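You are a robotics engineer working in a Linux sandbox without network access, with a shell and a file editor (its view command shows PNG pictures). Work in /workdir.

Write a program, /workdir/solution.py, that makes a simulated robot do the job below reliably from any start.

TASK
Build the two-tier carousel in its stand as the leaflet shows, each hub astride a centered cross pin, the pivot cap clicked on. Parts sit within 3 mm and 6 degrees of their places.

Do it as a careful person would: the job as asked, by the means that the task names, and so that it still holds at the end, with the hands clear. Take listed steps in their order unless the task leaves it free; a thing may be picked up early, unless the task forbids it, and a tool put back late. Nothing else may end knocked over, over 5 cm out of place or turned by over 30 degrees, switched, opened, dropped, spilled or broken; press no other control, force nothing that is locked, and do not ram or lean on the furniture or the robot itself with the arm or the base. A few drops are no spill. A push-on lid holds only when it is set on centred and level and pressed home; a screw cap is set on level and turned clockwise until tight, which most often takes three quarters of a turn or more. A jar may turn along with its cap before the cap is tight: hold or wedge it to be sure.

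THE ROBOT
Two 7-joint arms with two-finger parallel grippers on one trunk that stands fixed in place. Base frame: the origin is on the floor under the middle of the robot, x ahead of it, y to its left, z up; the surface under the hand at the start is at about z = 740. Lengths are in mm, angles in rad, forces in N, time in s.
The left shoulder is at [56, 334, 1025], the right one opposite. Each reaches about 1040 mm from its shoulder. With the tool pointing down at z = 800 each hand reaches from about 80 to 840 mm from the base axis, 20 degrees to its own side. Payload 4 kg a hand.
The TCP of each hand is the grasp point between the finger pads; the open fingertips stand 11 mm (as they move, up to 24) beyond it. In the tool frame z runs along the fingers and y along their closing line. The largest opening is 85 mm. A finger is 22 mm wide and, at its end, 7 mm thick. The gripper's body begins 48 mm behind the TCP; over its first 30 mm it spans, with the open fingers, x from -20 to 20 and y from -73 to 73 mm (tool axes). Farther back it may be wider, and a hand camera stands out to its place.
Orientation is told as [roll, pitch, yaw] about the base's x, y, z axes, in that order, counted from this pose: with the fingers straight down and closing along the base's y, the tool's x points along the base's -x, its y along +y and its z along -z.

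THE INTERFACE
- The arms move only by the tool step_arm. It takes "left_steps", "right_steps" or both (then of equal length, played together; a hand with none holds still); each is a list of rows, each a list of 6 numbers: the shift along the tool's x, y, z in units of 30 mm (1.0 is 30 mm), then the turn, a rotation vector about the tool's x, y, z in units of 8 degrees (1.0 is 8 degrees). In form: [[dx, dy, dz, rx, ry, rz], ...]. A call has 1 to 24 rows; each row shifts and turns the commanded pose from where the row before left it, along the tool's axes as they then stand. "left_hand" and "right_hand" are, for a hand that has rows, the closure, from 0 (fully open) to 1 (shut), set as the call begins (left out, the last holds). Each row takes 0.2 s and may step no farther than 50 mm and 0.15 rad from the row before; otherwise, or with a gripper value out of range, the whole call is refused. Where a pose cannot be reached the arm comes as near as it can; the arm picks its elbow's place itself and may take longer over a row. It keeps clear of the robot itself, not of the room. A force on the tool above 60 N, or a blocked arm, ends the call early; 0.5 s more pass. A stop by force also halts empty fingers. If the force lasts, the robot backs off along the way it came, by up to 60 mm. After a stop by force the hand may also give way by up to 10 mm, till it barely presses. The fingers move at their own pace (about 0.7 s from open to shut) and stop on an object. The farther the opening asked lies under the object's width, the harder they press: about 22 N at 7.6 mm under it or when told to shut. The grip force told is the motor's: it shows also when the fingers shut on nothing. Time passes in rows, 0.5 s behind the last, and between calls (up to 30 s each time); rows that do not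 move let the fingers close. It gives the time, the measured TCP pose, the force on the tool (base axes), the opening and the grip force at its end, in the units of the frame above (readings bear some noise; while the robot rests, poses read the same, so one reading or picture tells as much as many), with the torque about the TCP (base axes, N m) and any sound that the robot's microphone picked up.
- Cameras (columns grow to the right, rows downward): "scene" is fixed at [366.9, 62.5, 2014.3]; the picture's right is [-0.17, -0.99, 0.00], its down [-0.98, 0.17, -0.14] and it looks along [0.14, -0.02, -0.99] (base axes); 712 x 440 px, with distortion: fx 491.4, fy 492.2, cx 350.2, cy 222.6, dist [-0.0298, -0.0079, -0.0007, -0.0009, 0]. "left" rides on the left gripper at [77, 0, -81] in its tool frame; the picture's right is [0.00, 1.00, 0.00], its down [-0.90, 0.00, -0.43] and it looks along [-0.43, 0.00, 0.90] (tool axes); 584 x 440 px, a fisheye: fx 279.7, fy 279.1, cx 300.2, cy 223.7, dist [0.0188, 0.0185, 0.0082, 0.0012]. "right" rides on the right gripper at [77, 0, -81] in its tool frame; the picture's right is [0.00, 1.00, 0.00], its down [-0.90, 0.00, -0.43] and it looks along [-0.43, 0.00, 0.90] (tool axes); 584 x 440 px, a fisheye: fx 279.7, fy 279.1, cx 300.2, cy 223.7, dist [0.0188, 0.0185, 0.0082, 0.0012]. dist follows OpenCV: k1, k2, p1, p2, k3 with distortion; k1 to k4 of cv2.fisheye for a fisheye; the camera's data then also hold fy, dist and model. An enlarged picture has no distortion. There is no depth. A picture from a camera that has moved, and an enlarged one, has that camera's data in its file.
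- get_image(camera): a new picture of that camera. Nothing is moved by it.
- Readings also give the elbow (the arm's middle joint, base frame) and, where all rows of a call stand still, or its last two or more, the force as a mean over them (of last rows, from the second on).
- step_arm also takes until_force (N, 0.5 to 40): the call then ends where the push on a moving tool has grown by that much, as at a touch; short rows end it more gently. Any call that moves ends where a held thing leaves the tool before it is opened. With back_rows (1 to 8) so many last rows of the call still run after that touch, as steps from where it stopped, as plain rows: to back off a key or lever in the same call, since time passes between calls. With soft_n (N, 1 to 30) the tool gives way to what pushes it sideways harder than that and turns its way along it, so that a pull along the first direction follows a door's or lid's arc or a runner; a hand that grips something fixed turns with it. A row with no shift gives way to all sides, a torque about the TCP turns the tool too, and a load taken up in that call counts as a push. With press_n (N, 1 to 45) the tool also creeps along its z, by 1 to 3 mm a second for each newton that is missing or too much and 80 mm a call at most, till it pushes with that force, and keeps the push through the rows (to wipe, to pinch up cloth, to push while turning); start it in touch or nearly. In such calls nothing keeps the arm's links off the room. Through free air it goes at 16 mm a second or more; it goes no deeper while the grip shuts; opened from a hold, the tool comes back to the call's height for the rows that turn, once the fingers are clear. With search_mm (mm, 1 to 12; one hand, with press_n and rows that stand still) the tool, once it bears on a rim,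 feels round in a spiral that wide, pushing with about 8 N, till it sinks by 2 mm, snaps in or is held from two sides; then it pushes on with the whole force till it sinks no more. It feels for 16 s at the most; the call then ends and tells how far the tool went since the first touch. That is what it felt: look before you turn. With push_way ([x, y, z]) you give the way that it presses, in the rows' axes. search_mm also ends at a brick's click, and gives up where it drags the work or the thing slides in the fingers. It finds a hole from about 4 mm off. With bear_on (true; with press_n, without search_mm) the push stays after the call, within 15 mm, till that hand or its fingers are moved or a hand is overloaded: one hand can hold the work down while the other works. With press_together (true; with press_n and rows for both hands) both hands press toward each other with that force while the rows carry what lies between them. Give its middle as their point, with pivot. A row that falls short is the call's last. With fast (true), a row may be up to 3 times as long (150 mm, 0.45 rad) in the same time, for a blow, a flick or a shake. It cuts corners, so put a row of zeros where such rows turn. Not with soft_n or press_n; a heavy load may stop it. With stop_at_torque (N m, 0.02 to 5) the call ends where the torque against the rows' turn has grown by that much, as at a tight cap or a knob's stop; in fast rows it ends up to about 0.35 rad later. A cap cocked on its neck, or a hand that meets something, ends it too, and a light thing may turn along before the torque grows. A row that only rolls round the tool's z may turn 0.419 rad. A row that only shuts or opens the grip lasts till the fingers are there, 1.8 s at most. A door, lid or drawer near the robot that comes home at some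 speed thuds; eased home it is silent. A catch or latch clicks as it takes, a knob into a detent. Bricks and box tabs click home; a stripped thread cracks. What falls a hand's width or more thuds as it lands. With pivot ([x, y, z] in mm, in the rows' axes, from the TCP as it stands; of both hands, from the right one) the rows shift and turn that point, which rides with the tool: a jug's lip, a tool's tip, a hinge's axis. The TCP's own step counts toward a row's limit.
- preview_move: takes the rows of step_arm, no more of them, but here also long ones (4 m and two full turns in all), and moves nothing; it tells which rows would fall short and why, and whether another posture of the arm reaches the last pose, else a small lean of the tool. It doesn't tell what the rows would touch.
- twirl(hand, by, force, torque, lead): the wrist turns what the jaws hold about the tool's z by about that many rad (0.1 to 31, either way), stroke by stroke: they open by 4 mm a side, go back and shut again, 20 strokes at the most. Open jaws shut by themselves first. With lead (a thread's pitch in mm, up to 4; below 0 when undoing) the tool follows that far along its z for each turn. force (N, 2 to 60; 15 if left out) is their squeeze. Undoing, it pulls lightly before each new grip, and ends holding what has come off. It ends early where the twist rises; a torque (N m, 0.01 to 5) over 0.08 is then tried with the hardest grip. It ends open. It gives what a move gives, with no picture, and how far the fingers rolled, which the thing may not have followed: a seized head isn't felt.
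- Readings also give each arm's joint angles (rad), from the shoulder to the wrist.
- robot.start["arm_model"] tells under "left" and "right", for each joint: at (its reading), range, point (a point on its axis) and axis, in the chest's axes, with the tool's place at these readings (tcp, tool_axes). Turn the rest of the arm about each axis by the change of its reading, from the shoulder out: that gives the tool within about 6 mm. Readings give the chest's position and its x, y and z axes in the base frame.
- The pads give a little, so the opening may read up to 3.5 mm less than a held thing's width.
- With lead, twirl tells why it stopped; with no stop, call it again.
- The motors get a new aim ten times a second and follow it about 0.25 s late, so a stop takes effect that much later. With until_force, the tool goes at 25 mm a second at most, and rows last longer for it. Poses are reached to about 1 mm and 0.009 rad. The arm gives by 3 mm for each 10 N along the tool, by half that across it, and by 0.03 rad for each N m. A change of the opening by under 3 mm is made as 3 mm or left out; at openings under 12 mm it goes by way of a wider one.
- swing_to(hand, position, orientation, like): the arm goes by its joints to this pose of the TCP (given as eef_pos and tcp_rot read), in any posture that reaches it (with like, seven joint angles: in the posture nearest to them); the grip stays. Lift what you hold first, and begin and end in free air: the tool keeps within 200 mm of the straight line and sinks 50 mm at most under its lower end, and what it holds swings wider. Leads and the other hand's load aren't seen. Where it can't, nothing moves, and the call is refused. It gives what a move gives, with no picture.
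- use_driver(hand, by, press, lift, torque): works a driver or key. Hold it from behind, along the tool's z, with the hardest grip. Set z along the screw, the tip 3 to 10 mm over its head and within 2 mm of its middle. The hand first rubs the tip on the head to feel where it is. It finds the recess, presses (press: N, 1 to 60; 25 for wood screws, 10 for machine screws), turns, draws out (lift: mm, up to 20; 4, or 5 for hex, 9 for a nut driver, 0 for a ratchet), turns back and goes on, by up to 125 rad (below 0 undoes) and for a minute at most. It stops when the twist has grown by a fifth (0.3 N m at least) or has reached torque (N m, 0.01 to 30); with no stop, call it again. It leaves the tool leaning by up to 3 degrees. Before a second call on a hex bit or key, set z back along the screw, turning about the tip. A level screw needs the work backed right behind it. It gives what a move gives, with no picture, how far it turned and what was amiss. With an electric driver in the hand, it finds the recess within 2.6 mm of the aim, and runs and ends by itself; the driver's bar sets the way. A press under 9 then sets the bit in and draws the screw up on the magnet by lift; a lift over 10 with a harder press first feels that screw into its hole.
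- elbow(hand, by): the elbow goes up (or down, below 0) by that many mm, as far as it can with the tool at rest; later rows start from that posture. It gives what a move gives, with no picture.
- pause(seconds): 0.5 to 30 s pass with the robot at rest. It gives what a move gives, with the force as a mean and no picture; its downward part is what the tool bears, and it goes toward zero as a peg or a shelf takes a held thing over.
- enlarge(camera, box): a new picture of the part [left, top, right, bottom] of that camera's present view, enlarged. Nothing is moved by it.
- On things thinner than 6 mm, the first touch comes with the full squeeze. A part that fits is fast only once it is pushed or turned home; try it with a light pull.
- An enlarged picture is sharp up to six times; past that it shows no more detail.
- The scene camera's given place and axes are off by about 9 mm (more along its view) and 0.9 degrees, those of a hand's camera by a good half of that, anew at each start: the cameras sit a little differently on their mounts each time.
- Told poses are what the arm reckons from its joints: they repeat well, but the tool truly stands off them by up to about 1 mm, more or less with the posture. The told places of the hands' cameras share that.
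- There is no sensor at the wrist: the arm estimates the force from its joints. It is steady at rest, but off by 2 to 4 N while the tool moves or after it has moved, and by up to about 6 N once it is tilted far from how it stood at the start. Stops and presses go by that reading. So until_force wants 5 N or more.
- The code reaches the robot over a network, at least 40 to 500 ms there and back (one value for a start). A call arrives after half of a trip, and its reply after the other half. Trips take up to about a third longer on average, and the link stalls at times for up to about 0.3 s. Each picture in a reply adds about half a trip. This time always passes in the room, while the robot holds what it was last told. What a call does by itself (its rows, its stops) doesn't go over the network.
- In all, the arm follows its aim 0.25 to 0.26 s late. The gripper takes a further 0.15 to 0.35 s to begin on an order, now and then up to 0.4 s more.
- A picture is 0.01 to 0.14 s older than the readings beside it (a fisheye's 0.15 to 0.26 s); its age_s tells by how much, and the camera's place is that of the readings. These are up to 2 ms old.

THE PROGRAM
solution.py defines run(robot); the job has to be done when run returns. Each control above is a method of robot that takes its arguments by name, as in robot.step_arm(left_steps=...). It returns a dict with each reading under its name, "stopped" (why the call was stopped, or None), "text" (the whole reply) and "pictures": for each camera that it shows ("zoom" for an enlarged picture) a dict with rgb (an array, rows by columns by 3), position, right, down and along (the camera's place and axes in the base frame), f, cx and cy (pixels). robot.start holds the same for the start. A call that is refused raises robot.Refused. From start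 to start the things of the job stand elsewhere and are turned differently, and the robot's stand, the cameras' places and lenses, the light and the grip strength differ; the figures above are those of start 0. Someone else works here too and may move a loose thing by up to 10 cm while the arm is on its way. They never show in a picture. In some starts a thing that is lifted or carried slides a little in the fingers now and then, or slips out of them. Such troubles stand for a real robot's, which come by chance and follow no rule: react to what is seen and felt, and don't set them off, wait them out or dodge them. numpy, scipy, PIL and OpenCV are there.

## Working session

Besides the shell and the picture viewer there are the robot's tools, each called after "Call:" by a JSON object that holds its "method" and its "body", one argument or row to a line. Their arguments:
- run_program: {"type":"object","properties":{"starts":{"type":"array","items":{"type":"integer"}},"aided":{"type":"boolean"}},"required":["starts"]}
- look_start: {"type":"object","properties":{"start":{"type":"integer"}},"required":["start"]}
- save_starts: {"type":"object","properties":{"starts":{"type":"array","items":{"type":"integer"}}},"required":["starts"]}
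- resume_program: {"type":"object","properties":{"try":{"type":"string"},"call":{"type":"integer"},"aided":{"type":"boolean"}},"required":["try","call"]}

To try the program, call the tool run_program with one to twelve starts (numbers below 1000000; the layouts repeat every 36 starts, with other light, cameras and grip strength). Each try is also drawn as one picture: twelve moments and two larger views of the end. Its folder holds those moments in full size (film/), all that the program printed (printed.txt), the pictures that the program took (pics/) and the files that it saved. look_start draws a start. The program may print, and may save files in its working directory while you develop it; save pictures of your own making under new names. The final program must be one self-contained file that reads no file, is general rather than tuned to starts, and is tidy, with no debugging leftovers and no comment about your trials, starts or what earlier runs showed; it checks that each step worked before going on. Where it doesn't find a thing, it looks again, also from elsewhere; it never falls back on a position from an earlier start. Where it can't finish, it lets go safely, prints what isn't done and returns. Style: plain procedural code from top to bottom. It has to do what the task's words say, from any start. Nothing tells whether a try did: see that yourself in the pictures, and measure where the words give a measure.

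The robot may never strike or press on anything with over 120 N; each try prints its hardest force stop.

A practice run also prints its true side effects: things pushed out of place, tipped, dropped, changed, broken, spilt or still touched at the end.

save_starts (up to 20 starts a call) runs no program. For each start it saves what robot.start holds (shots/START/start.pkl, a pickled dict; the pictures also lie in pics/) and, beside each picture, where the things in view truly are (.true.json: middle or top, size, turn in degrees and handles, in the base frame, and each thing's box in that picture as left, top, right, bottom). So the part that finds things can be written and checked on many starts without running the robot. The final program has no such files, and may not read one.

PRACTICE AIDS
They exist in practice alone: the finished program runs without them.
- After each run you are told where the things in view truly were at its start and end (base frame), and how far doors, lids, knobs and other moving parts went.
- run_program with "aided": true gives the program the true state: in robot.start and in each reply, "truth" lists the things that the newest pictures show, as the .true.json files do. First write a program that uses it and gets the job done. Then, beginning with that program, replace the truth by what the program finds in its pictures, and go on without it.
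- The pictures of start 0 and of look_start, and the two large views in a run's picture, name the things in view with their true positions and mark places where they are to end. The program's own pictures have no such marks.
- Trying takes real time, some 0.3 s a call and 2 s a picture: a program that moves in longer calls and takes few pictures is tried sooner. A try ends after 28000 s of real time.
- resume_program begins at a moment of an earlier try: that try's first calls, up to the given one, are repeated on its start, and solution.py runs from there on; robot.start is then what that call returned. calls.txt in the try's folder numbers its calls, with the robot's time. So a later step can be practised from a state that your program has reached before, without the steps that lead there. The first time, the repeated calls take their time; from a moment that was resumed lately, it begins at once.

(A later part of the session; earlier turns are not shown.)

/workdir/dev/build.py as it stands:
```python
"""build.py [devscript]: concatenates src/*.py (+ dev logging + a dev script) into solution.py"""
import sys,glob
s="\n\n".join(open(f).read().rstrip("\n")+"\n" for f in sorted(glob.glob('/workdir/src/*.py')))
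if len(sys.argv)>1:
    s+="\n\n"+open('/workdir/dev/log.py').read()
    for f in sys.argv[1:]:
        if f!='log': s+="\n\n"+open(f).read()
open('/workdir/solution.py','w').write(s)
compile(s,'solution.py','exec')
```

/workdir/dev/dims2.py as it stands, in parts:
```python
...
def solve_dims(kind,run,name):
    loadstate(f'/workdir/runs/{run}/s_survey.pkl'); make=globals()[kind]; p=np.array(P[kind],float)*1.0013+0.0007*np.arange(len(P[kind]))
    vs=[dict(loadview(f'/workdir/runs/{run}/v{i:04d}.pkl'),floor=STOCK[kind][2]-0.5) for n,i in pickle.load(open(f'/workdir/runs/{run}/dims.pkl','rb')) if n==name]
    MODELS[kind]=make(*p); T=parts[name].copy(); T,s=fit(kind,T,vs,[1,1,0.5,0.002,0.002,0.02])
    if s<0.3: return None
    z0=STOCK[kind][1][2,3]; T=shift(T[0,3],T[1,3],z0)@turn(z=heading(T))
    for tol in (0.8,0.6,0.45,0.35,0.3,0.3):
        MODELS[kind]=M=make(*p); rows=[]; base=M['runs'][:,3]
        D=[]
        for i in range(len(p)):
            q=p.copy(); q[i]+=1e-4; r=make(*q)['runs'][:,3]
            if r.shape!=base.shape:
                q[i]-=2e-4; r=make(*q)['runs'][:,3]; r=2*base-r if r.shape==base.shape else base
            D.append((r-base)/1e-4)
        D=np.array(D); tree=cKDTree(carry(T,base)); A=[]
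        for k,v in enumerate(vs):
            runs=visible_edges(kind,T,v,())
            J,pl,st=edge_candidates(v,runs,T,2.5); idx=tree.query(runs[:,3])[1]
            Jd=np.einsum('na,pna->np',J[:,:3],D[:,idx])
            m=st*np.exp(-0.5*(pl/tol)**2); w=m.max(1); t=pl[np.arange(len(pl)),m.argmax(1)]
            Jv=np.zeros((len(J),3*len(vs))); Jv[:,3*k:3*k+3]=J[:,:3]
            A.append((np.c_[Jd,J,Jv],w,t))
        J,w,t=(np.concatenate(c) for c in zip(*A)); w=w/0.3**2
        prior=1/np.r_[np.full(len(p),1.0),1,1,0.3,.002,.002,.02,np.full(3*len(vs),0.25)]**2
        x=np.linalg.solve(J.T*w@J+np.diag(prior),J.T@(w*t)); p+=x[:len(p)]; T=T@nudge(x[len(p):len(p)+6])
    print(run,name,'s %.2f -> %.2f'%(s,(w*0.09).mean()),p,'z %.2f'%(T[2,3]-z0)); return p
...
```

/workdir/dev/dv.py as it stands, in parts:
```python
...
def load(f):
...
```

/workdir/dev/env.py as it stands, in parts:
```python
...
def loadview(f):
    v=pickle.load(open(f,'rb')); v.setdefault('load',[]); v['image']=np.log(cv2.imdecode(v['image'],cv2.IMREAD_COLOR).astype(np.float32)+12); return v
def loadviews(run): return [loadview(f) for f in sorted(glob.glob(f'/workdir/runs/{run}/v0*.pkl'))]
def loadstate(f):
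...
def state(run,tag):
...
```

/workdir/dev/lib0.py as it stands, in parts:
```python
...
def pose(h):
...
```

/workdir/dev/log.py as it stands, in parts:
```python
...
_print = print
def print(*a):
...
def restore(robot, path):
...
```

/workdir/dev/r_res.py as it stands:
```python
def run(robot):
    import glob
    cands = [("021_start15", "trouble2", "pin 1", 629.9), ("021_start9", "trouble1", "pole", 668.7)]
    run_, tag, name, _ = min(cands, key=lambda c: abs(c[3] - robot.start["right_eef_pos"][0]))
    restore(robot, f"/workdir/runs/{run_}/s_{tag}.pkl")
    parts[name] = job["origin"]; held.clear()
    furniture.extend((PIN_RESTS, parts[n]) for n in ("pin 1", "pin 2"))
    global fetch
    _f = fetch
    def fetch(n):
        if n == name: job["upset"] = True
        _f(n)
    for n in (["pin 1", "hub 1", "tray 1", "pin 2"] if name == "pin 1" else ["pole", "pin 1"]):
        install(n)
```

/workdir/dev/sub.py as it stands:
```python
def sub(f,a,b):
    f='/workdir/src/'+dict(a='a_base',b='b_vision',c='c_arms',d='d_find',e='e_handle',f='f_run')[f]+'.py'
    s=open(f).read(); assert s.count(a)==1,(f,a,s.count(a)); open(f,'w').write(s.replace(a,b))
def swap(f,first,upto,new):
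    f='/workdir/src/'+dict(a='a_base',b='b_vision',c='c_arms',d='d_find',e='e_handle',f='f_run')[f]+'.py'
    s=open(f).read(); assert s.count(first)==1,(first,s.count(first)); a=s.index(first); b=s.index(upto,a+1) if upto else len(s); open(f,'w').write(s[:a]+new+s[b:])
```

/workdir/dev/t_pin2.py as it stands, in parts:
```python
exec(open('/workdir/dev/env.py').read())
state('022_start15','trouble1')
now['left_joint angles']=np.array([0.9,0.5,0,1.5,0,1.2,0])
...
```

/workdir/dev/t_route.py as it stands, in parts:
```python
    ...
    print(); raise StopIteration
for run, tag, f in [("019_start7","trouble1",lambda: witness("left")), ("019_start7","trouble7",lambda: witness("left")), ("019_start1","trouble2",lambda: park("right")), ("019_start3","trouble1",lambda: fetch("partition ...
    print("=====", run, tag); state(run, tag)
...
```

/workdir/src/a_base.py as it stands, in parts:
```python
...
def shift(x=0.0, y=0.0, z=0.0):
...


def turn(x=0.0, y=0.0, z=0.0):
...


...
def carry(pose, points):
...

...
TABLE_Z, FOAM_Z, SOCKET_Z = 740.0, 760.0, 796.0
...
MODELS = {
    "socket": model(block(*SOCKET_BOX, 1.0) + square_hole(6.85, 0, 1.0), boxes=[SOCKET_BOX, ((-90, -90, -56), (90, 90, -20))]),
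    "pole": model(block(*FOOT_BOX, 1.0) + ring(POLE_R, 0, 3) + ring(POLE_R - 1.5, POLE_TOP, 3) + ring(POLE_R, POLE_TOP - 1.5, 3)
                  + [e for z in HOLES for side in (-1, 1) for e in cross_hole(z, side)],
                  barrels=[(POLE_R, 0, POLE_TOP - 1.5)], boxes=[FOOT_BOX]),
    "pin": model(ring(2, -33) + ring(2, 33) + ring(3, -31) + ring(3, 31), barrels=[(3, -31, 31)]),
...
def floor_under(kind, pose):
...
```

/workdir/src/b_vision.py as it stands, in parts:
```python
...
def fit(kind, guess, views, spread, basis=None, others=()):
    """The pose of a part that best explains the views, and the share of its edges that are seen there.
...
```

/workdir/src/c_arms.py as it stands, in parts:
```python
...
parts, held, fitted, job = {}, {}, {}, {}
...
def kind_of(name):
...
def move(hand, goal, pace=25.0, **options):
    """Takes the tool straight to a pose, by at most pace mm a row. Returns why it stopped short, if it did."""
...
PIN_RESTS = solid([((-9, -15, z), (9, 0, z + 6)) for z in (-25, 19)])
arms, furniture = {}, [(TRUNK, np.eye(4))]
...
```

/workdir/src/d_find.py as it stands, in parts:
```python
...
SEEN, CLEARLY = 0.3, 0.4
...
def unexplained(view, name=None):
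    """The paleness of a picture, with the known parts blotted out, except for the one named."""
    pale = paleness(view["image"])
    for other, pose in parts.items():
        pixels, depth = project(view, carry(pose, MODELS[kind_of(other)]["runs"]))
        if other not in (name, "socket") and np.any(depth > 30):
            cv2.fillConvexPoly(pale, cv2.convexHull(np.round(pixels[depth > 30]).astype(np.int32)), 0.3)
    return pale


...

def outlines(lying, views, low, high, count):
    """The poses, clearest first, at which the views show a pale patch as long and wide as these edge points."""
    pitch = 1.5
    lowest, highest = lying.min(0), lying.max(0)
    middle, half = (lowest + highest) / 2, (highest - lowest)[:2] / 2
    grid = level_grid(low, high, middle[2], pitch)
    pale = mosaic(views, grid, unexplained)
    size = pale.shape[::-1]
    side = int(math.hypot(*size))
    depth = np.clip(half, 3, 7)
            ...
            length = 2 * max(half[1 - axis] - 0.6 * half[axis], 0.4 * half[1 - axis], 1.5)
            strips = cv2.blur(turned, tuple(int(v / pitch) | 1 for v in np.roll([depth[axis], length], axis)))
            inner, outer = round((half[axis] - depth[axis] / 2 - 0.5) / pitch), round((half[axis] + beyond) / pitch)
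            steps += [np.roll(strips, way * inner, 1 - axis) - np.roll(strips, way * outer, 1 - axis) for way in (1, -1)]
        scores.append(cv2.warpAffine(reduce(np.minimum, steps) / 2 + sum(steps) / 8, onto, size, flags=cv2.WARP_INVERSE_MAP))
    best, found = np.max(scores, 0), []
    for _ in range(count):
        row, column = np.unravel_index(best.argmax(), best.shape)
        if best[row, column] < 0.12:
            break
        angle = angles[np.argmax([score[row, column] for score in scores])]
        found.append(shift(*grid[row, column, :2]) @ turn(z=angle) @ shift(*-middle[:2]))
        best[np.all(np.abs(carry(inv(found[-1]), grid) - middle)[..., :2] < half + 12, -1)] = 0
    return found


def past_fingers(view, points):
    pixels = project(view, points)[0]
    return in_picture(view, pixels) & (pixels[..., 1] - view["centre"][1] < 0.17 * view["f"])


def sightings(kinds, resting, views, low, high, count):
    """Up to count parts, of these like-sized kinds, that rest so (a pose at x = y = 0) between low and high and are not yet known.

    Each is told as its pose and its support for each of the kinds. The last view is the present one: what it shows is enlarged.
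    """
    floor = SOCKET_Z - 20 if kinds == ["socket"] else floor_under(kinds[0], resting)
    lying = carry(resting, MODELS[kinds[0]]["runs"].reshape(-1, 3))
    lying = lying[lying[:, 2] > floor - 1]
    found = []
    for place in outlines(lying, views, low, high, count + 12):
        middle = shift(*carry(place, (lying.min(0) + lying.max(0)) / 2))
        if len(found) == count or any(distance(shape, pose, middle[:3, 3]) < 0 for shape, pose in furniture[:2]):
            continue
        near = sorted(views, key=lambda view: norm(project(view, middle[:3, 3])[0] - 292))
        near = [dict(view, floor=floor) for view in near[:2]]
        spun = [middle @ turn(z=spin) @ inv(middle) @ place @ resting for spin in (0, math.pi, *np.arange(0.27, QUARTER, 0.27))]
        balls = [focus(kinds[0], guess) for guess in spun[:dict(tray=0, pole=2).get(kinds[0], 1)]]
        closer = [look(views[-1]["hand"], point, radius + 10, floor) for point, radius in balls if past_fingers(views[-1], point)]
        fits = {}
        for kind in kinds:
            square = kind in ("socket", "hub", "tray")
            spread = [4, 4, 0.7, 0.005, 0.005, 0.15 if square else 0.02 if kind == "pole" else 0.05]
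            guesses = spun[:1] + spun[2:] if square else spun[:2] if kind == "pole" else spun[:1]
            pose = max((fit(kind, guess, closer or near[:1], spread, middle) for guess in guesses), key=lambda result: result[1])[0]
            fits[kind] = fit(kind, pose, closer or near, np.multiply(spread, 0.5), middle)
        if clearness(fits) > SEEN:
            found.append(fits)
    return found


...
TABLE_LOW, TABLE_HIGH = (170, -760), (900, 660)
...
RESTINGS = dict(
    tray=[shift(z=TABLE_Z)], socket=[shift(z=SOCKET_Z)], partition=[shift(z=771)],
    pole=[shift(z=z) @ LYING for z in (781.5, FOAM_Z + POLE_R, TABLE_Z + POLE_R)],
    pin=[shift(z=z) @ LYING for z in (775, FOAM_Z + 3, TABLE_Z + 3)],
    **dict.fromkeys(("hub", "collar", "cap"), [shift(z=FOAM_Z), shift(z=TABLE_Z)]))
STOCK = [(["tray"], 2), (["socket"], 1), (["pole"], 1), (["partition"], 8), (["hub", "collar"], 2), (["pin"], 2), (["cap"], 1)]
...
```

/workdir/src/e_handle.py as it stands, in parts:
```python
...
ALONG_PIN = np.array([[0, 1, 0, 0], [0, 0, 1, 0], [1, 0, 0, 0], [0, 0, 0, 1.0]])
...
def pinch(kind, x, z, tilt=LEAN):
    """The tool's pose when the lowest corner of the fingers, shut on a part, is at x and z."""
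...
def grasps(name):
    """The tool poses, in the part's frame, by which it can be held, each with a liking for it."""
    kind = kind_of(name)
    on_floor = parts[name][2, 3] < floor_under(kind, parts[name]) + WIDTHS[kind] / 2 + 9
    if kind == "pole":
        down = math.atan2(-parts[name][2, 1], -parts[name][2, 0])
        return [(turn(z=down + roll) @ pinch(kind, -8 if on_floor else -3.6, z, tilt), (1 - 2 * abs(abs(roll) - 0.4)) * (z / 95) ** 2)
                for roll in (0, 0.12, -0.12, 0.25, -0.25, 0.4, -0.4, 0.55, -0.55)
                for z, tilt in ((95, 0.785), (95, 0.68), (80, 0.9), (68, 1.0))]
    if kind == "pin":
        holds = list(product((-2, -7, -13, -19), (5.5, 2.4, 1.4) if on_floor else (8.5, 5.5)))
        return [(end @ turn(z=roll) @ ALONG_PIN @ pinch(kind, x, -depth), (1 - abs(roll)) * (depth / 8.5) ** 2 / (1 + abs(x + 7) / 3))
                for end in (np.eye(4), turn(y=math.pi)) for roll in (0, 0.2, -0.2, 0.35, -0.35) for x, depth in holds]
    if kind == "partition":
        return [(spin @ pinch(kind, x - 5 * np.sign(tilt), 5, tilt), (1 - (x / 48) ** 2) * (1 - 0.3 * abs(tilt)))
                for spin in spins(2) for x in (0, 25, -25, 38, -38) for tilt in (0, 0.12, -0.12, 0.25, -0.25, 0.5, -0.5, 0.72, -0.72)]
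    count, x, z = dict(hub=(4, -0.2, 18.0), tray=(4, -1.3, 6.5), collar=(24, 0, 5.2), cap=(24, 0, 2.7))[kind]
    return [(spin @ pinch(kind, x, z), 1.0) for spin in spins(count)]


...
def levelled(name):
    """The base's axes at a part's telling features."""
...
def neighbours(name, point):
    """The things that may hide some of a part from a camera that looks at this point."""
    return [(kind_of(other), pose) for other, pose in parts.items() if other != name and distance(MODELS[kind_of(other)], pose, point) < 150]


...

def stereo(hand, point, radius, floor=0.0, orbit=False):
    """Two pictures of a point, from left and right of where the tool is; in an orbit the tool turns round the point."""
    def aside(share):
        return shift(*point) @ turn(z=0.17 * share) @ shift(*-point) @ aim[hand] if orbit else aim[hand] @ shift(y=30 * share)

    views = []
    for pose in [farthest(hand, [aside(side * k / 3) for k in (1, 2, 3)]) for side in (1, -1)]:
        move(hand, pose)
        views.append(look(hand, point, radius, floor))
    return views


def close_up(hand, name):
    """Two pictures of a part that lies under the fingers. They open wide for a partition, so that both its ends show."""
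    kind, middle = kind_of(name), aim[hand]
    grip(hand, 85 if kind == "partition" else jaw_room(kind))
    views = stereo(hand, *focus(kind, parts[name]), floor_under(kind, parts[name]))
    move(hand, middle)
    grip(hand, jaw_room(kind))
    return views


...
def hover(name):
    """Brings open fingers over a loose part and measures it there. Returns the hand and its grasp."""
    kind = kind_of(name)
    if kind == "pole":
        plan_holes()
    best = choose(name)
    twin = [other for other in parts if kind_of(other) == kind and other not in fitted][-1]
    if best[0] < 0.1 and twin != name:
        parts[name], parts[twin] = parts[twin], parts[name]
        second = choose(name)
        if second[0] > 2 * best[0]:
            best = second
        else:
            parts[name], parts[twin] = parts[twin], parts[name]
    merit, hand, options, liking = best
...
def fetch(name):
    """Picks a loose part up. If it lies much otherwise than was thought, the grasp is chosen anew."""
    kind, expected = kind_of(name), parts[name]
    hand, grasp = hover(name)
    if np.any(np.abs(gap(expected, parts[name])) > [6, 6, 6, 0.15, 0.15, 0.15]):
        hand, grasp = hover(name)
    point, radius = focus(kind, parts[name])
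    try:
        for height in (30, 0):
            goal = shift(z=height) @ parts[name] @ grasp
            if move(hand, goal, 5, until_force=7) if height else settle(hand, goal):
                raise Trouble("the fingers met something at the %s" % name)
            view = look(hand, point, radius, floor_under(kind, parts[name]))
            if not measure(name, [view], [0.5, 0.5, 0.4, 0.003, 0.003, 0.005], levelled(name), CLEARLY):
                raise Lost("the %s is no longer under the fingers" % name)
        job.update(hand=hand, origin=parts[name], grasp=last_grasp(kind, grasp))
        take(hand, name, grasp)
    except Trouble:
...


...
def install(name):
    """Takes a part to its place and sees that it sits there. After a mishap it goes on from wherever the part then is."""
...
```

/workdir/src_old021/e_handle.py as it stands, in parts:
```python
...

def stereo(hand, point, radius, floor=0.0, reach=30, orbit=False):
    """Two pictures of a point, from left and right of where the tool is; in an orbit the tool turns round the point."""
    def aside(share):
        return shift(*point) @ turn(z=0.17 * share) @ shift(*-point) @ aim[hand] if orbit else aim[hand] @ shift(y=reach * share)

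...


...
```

View /workdir/dev/m.png

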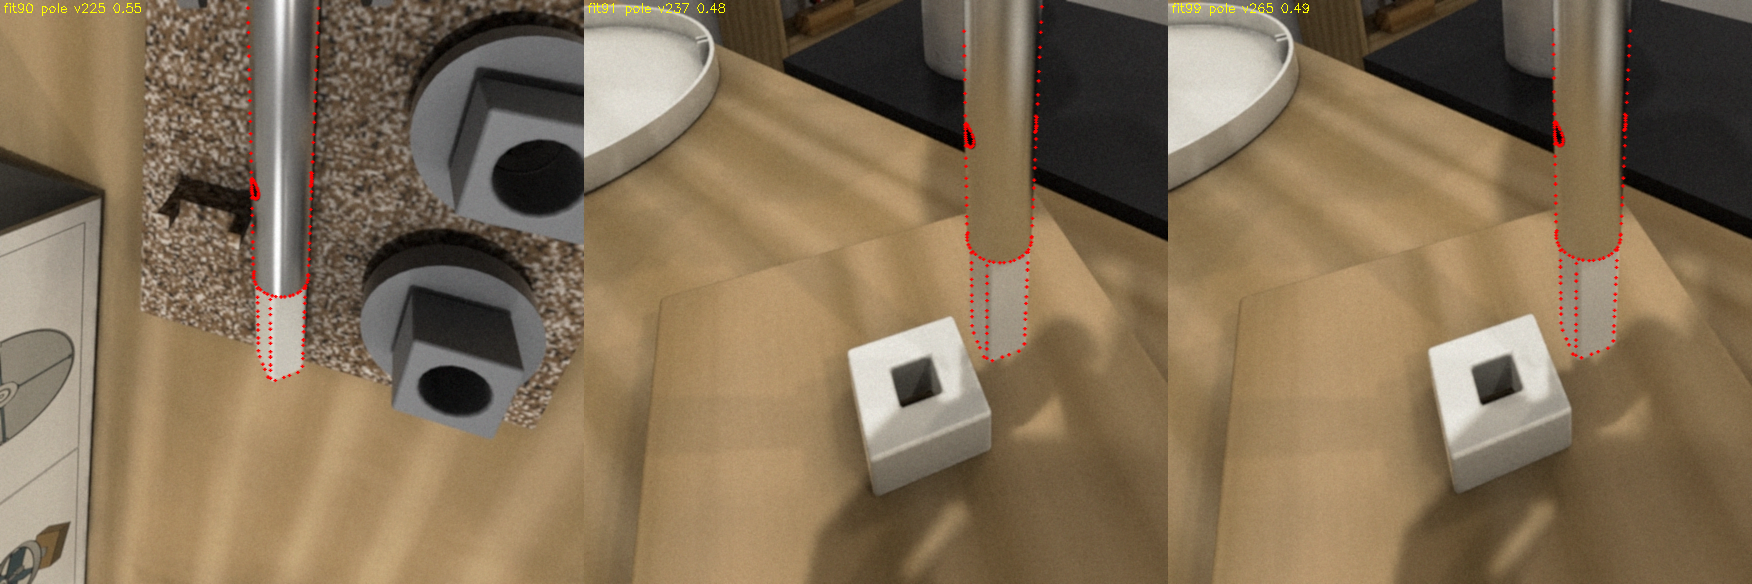

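```bash
cd /workdir && cat > dev/t_out.py <<'E'
src=open('/workdir/dev/env.py').read()
exec(src)
import inspect
code=open('/workdir/src/d_find.py').read(); a=code.index('def outlines'); b=code.index('def past_fingers')
exec(code[a:b].replace("        best[np.all(","        SC.append(round(float(best[row,column]),2))\n        best[np.all("))
def wide(run,upto):
    out=[]
    for f in sorted(glob.glob(f'/workdir/runs/{run}/v0*.pkl')):
        v=pickle.load(open(f,'rb'))
        if upto[0]<=v['id']<=upto[1] and v['f']<500 and v['tool'][2,3]>990: out.append(loadview(f))
    return out
def test(kind,resting,views,low,high,n):
    global SC; SC=[]
    floor = SOCKET_Z - 20 if kind == "socket" else floor_under(kind, resting)
    lying = carry(resting, MODELS[kind]["runs"].reshape(-1, 3)); lying = lying[lying[:, 2] > floor - 1]
    r=outlines(lying,views,low,high,n)
    print('  ',kind,round(resting[2,3]),[(int(p[0,3]),int(p[1,3]),s) for p,s in zip(r,SC)])
state('022_start15','trouble1'); last=parts.pop('pin 1')
for v in wide('022_start15',(216,270)):
    print(v['id'])
    for r in RESTINGS['pin']: test('pin',r,[v],v['tool'][:3,3]-260,v['tool'][:3,3]+260,5)
for run in ('021_start4','021_start9','021_start10','019_start7','019_start1','019_start6'):
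    state(run,'survey'); known=dict(parts); parts.clear(); vs=wide(run,(0,pickle.load(open(f'/workdir/runs/{run}/s_survey.pkl','rb'))['n'])); print(run,len(vs))
    for kinds,count in STOCK:
        test(kinds[0],RESTINGS[kinds[0]][0],vs,TABLE_LOW,TABLE_HIGH,count*len(kinds)+2)
        parts.update({n:p for n,p in known.items() if kind_of(n) in kinds})
E
python3 dev/t_out.py
```

```text
218
   pin 775 [(660, -393, 0.35), (852, -201, 0.24), (802, -185, 0.22), (828, -165, 0.22), (838, -192, 0.21)]
   pin 763 [(658, -395, 0.34), (879, -189, 0.24), (858, -194, 0.23), (843, -186, 0.21), (805, -177, 0.2)]
   pin 743 [(655, -395, 0.33), (814, -137, 0.25), (889, -179, 0.24), (867, -183, 0.22), (850, -174, 0.21)]
237
   pin 775 [(660, -394, 0.36), (876, -196, 0.24), (858, -202, 0.23), (838, -191, 0.22), (802, -182, 0.2)]
   pin 763 [(658, -395, 0.34), (882, -190, 0.23), (861, -194, 0.22), (841, -185, 0.22), (825, -179, 0.19)]
   pin 743 [(655, -395, 0.32), (819, -140, 0.25), (891, -179, 0.23), (870, -182, 0.23), (849, -175, 0.21)]
247
   pin 775 [(661, -397, 0.36), (800, -711, 0.27), (778, -705, 0.24), (721, -717, 0.2), (754, -718, 0.2)]
   pin 763 [(658, -394, 0.37), (805, -720, 0.26), (785, -712, 0.25), (736, -735, 0.2), (746, -721, 0.18)]
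   pin 743 [(656, -390, 0.36), (797, -724, 0.25), (769, -739, 0.18), (458, -732, 0.17), (638, -420, 0.16)]
265
   pin 775 [(659, -392, 0.34), (824, -86, 0.27), (803, -109, 0.23), (841, -109, 0.22), (826, -182, 0.22)]
   pin 763 [(658, -394, 0.34), (830, -79, 0.24), (806, -101, 0.23), (829, -208, 0.22), (829, -149, 0.21)]
   pin 743 [(656, -400, 0.33), (838, -203, 0.24), (866, -106, 0.24), (814, -88, 0.23), (848, -82, 0.21)]
021_start4 9
   tray 740 [(491, 318, 0.54), (492, -417, 0.53), (181, -29, 0.15), (319, 578, 0.14)]
   socket 796 [(507, -85, 0.71), (713, -223, 0.31), (827, -194, 0.31)]
   pole 782 [(821, -222, 0.42), (593, -755, 0.21), (242, 418, 0.21)]
   partition 771 [(765, 278, 0.81), (765, 384, 0.8), (765, 132, 0.77), (765, 204, 0.77), (765, 348, 0.77), (765, 170, 0.77), (765, 240, 0.75), (765, 314, 0.73), (738, -262, 0.3), (770, 153, 0.29)]
   hub 760 [(739, -300, 0.59), (736, -224, 0.57), (510, -84, 0.53), (745, -446, 0.47), (745, -374, 0.46), (891, 659, 0.23)]
   pin 775 [(767, -521, 0.31), (726, -524, 0.31), (426, 627, 0.25), (894, -749, 0.25)]
   cap 760 [(833, -541, 0.53), (405, 645, 0.38), (503, -100, 0.37)]
021_start9 9
   tray 740 [(363, 248, 0.54), (321, -564, 0.54), (339, 609, 0.19), (651, 653, 0.17)]
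   socket 796 [(345, -157, 0.75), (597, 29, 0.31), (669, 27, 0.3)]
   pole 782 [(669, -325, 0.39), (153, -329, 0.26), (174, -84, 0.23)]
   partition 771 [(615, 138, 0.79), (617, 176, 0.78), (618, 212, 0.74), (615, 101, 0.74), (612, 65, 0.72), (623, 248, 0.64), (624, 282, 0.62), (611, 27, 0.62), (620, 194, 0.29), (608, 84, 0.28)]
   hub 760 [(585, -398, 0.58), (585, -326, 0.55), (345, -157, 0.5), (585, -473, 0.41), (586, -542, 0.37), (516, 569, 0.27)]
   pin 775 [(600, -622, 0.38), (560, -622, 0.36), (549, 575, 0.22), (525, 575, 0.21)]
   cap 760 [(666, -643, 0.47), (342, -140, 0.33), (174, -359, 0.32)]
021_start10 9
   tray 740 [(494, -464, 0.58), (486, 281, 0.54), (181, 0, 0.15), (342, 410, 0.13)]
   socket 796 [(510, -73, 0.74), (716, -196, 0.35), (822, 386, 0.32)]
   pole 782 [(824, -193, 0.44), (254, -729, 0.22), (239, 405, 0.2)]
   partition 771 [(776, 275, 0.78), (786, 381, 0.76), (767, 167, 0.73), (770, 203, 0.71), (779, 311, 0.7), (764, 132, 0.68), (773, 237, 0.68), (782, 345, 0.67), (741, -230, 0.3), (773, 294, 0.27)]
   hub 760 [(739, -267, 0.57), (739, -194, 0.55), (513, -71, 0.54), (739, -414, 0.43), (743, -341, 0.42), (873, -759, 0.24)]
   pin 775 [(714, -490, 0.38), (755, -490, 0.34), (888, -758, 0.22), (423, 624, 0.22)]
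   cap 760 [(525, -89, 0.53), (509, -55, 0.53), (819, -512, 0.52)]
019_start7 9
   tray 740 [(461, -492, 0.58), (438, 162, 0.44), (334, 596, 0.19), (635, 659, 0.17)]
   socket 796 [(416, -158, 0.74), (684, 35, 0.31), (759, 30, 0.3)]
   pole 782 [(775, -522, 0.38), (256, 536, 0.24), (99, -328, 0.22)]
   partition 771 [(720, 104, 0.84), (725, 177, 0.83), (728, 215, 0.81), (722, 140, 0.79), (716, 69, 0.76), (732, 249, 0.68), (714, 33, 0.64), (734, 284, 0.58), (698, -320, 0.29), (707, 51, 0.29)]
   hub 760 [(697, -357, 0.57), (699, -282, 0.54), (415, -158, 0.51), (696, -431, 0.46), (693, -501, 0.45), (251, -113, 0.22)]
   pin 775 [(663, -578, 0.38), (704, -580, 0.37), (885, -50, 0.22), (218, -428, 0.21)]
   cap 760 [(407, -145, 0.52), (429, -175, 0.46), (768, -604, 0.46)]
019_start1 9
   tray 740 [(429, -444, 0.55), (417, 306, 0.53), (338, 606, 0.2), (728, 213, 0.16)]
   socket 796 [(492, -47, 0.76), (492, 600, 0.39), (717, 75, 0.29)]
   pole 782 [(776, -247, 0.42), (259, 595, 0.27), (509, -67, 0.22)]
   partition 771 [(717, 153, 0.82), (716, 227, 0.81), (714, 332, 0.79), (719, 80, 0.78), (717, 117, 0.78), (716, 191, 0.77), (714, 263, 0.72), (714, 297, 0.62), (692, -284, 0.31), (710, 137, 0.3)]
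   hub 760 [(693, -321, 0.6), (691, -245, 0.59), (695, -396, 0.5), (695, -467, 0.49), (494, -45, 0.49), (447, 612, 0.35)]
   pin 775 [(668, -544, 0.42), (708, -545, 0.37), (516, 611, 0.23), (470, 618, 0.23)]
   cap 760 [(521, 603, 0.56), (774, -565, 0.53), (492, -26, 0.42)]
019_start6 9
   tray 740 [(507, 458, 0.56), (499, -366, 0.45), (181, -6, 0.14), (334, -686, 0.14)]
   socket 796 [(521, 9, 0.67), (732, -101, 0.31), (732, -163, 0.31)]
   pole 782 [(840, -91, 0.42), (552, 2, 0.21), (836, 342, 0.19)]
   partition 771 [(776, 375, 0.82), (777, 413, 0.79), (776, 338, 0.79), (776, 302, 0.78), (776, 449, 0.74), (777, 486, 0.7), (777, 233, 0.59), (776, 267, 0.59), (756, -130, 0.3), (782, 468, 0.29)]
   hub 760 [(756, -165, 0.59), (756, -93, 0.58), (521, 11, 0.48), (758, -237, 0.44), (759, -309, 0.4), (774, 479, 0.18)]
   pin 775 [(731, -388, 0.4), (771, -388, 0.39), (593, -248, 0.26), (884, 117, 0.2)]
   cap 760 [(837, -409, 0.49), (519, -4, 0.35), (215, 314, 0.35)]
```

```bash
cd /workdir && python3 - <<'E'
exec(open('/workdir/dev/sub.py').read())
sub('d','if other not in (name, "socket") and','if other != name and')
sub('d','if best[row, column] < 0.12:','if best[row, column] < 0.18:')
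sub('d','''        found.append(shift(*grid[row, column, :2]) @ turn(z=angle) @ shift(*-middle[:2]))
        best[np.all(np.abs(carry(inv(found[-1]), grid) - middle)''','''        found.append((shift(*grid[row, column, :2]) @ turn(z=angle) @ shift(*-middle[:2]), best[row, column]))
        best[np.all(np.abs(carry(inv(found[-1][0]), grid) - middle)''')
sub('d','"""The poses, clearest first, at which the views show a pale patch as long and wide as these edge points."""','"""The poses, clearest first, at which the views show a pale patch as long and wide as these edge points, each with its contrast."""')
sub('d','for place in outlines(','for place, contrast in outlines(')
sub('d','''            fits[kind] = fit(kind, pose, closer or near, np.multiply(spread, 0.5), middle)
''','''            pose, support = fit(kind, pose, closer or near, np.multiply(spread, 0.5), middle)
            fits[kind] = pose, support - max(0, 0.33 - contrast)
''')
sub('e','twin = [other for other in parts if kind_of(other) == kind and other not in fitted][-1]','twin = max(other for other in parts if kind_of(other) == kind and other not in fitted)')
swap('e','    kind = kind_of(name)\n    on_floor','    if kind == "partition":\n        return [(spin @ pinch','''    kind, pose = kind_of(name), parts[name]

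    def deepest(z):
        return max(1.4, carry(pose, (0, 0, z))[2] - floor_under(kind, pose) - 0.8)

    if kind == "pole":
        down, depth = math.atan2(-pose[2, 1], -pose[2, 0]), 8.0 if job["upset"] else 3.6
        return [(turn(z=down + roll) @ pinch(kind, -min(depth, deepest(z)), z, tilt), (1 - 2 * abs(abs(roll) - 0.4)) * (z / 95) ** 2)
                for roll in (0, 0.12, -0.12, 0.25, -0.25, 0.4, -0.4, 0.55, -0.55)
                for z, tilt in ((95, 0.785), (95, 0.68), (80, 0.9), (68, 1.0))]
    if kind == "pin":
        return [(end @ turn(z=roll) @ ALONG_PIN @ pinch(kind, x, -share * min(8.5, deepest(x * end[2, 2]))),
                 (1 - abs(roll)) * share ** 2 / (1 + abs(x + 7) / 3))
                for end in (np.eye(4), turn(y=math.pi)) for roll in (0, 0.2, -0.2, 0.35, -0.35) for x in (-2, -7, -13, -19) for share in (1, 0.65)]
''')
sub('e','def stereo(hand, point, radius, floor=0.0, orbit=False):','def stereo(hand, point, radius, floor=0.0, reach=30, orbit=False):')
sub('e','shift(y=30 * share)','shift(y=reach * share)')
sub('e','floor_under(kind, parts[name]))\n    move(hand, middle)','floor_under(kind, parts[name]), 60 if kind == "pole" and job["upset"] else 30)\n    move(hand, middle)')
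sub('e','0.003, 0.003, 0.005], levelled(name), CLEARLY)','0.003, 0.003, 0.005], levelled(name), SEEN if kind == "pole" else CLEARLY)')
E
cat > dev/r_res.py <<'E'
def run(robot):
    restore(robot, "/workdir/runs/021_start15/s_trouble2.pkl")
    name = "pin 1"
    parts[name] = job["origin"]; held.clear()
    furniture.extend((PIN_RESTS, parts[n]) for n in ("pin 1", "pin 2"))
    global fetch
    _f = fetch
    def fetch(n):
        if n == name: job["upset"] = True
        _f(n)
    try:
        for n in ["pin 1", "pin 2"]:
            install(n)
    except Trouble as t: _print("FAILED", t)
E
python3 dev/build.py dev/r_res.py
```

```text
(no output)
```

Call:
{"method": "resume_program", "body": {
  "try": "021_start15",
  "call": 206
}}

```text
start 15: the program ran to its end; ended at 585 s after 225 calls; force stops 0; side effects: none; picture: runs/024_start15/film.png
truly, at the start (base frame, mm): carousel stand middle [399.0, 4.0, 768.0], turned 38.0 degrees; carousel pole middle [728.0, -212.0, 781.0], turned 4.0 degrees; cross pin middle [631.0, -396.0, 775.0], turned -86.0 degrees; tray hub middle [635.0, -100.0, 778.0], turned -86.0 degrees; carousel tray middle [398.0, 340.0, 753.0], turned -84.0 degrees; tray partition middle [642.0, 433.0, 771.0], turned 4.0 degrees; tray partition middle [645.0, 397.0, 771.0], turned 4.0 degrees; tray partition middle [647.0, 361.0, 771.0], turned 4.0 degrees; tray partition middle [649.0, 325.0, 771.0], turned 4.0 degrees; retaining collar middle [645.0, -247.0, 769.0], turned -86.0 degrees; cross pin middle [670.0, -394.0, 775.0], turned -86.0 degrees; tray hub middle [640.0, -173.0, 778.0], turned -86.0 degrees; carousel tray middle [402.0, -356.0, 753.0], turned -173.0 degrees; tray partition middle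 [652.0, 289.0, 771.0], turned 4.0 degrees; tray partition middle [654.0, 253.0, 771.0], turned 4.0 degrees; tray partition middle [656.0, 217.0, 771.0], turned 4.0 degrees
truly, at the end (base frame, mm): carousel stand middle [399.0, 4.0, 768.0], turned 38.0 degrees; carousel pole middle [399.0, 4.0, 913.0], turned 128.0 degrees; cross pin middle [398.0, 4.0, 975.0], turned -52.0 degrees; tray hub middle [635.0, -101.0, 778.0], turned -86.0 degrees; carousel tray middle [398.0, 340.0, 753.0], turned -84.0 degrees; tray partition middle [642.0, 433.0, 771.0], turned 4.0 degrees; tray partition middle [645.0, 397.0, 771.0], turned 4.0 degrees; tray partition middle [647.0, 361.0, 771.0], turned 4.0 degrees; tray partition middle [649.0, 325.0, 771.0], turned 4.0 degrees; retaining collar middle [645.0, -248.0, 769.0], turned -86.0 degrees; cross pin middle [399.0, 3.0, 835.0], turned -52.0 degrees; tray hub middle [640.0, -174.0, 778.0], turned -86.0 degrees; carousel tray middle [402.0, -356.0, 753.0], turned -173.0 degrees; tray partition middle [652.0, 289.0, 771.0], turned 4.0 degrees; tray partition middle [654.0, 253.0, 771.0], turned 4.0 degrees; tray partition middle [656.0, 217.0, 771.0], turned 4.0 degrees
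```

```bash
cd /workdir; ls; ls dev runs; wc -l src/*.py; cat dev/build.py
```

```text
dev
pics
runs
shots
solution.py
src
src_old018
src_old019
src_old021
start0
dev:
build.py
cal.py
cal2.py
cal3.py
dims.py
dims2.py
dv.py
env.py
fits.py
ft.py
lib0.py
lint.py
log.py
m.png
m2.png
mont.py
r_a.py
r_b.py
r_dims.py
r_drop.py
r_drop2.py
r_res.py
r_survey.py
r_w.py
r_x.py
show.sh
sim.py
sub.py
t1.py
t2.py
t3.py
t4.py
t5.py
t_drop.py
t_out.py
t_pin.py
t_pin2.py
t_route.py
t_trace.py
views19.pkl
views19b.pkl

runs:
002_start1
003_start0
004_start0
005_start0
006_start0
007_start19
008_start19
009_start13
009_start6
009_start8
010_start11
010_start12
010_start13
010_start16
010_start2
010_start6
010_start8
010_start9
011_start0
011_start11
011_start2
011_start8
012_start0
012_start11
012_start2
012_start8
013_start11
013_start19
013_start8
014_start11
015_start0
015_start11
015_start2
015_start8
016_start2
017_start2
018_start1
018_start10
018_start3
018_start4
018_start5
018_start6
018_start7
018_start9
019_start1
019_start10
019_start11
019_start3
019_start4
019_start6
019_start7
019_start9
020_start13
020_start16
020_start2
021_start10
021_start15
021_start4
021_start9
022_start15
023_start9
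024_start15
  184 src/a_base.py
  141 src/b_vision.py
  330 src/c_arms.py
  314 src/d_find.py
  541 src/e_handle.py
   37 src/f_run.py
 1547 total
"""build.py [devscript]: concatenates src/*.py (+ dev logging + a dev script) into solution.py"""
import sys,glob
s="\n\n".join(open(f).read().rstrip("\n")+"\n" for f in sorted(glob.glob('/workdir/src/*.py')))
if len(sys.argv)>1:
    s+="\n\n"+open('/workdir/dev/log.py').read()
    for f in sys.argv[1:]:
        if f!='log': s+="\n\n"+open(f).read()
open('/workdir/solution.py','w').write(s)
compile(s,'solution.py','exec')
```

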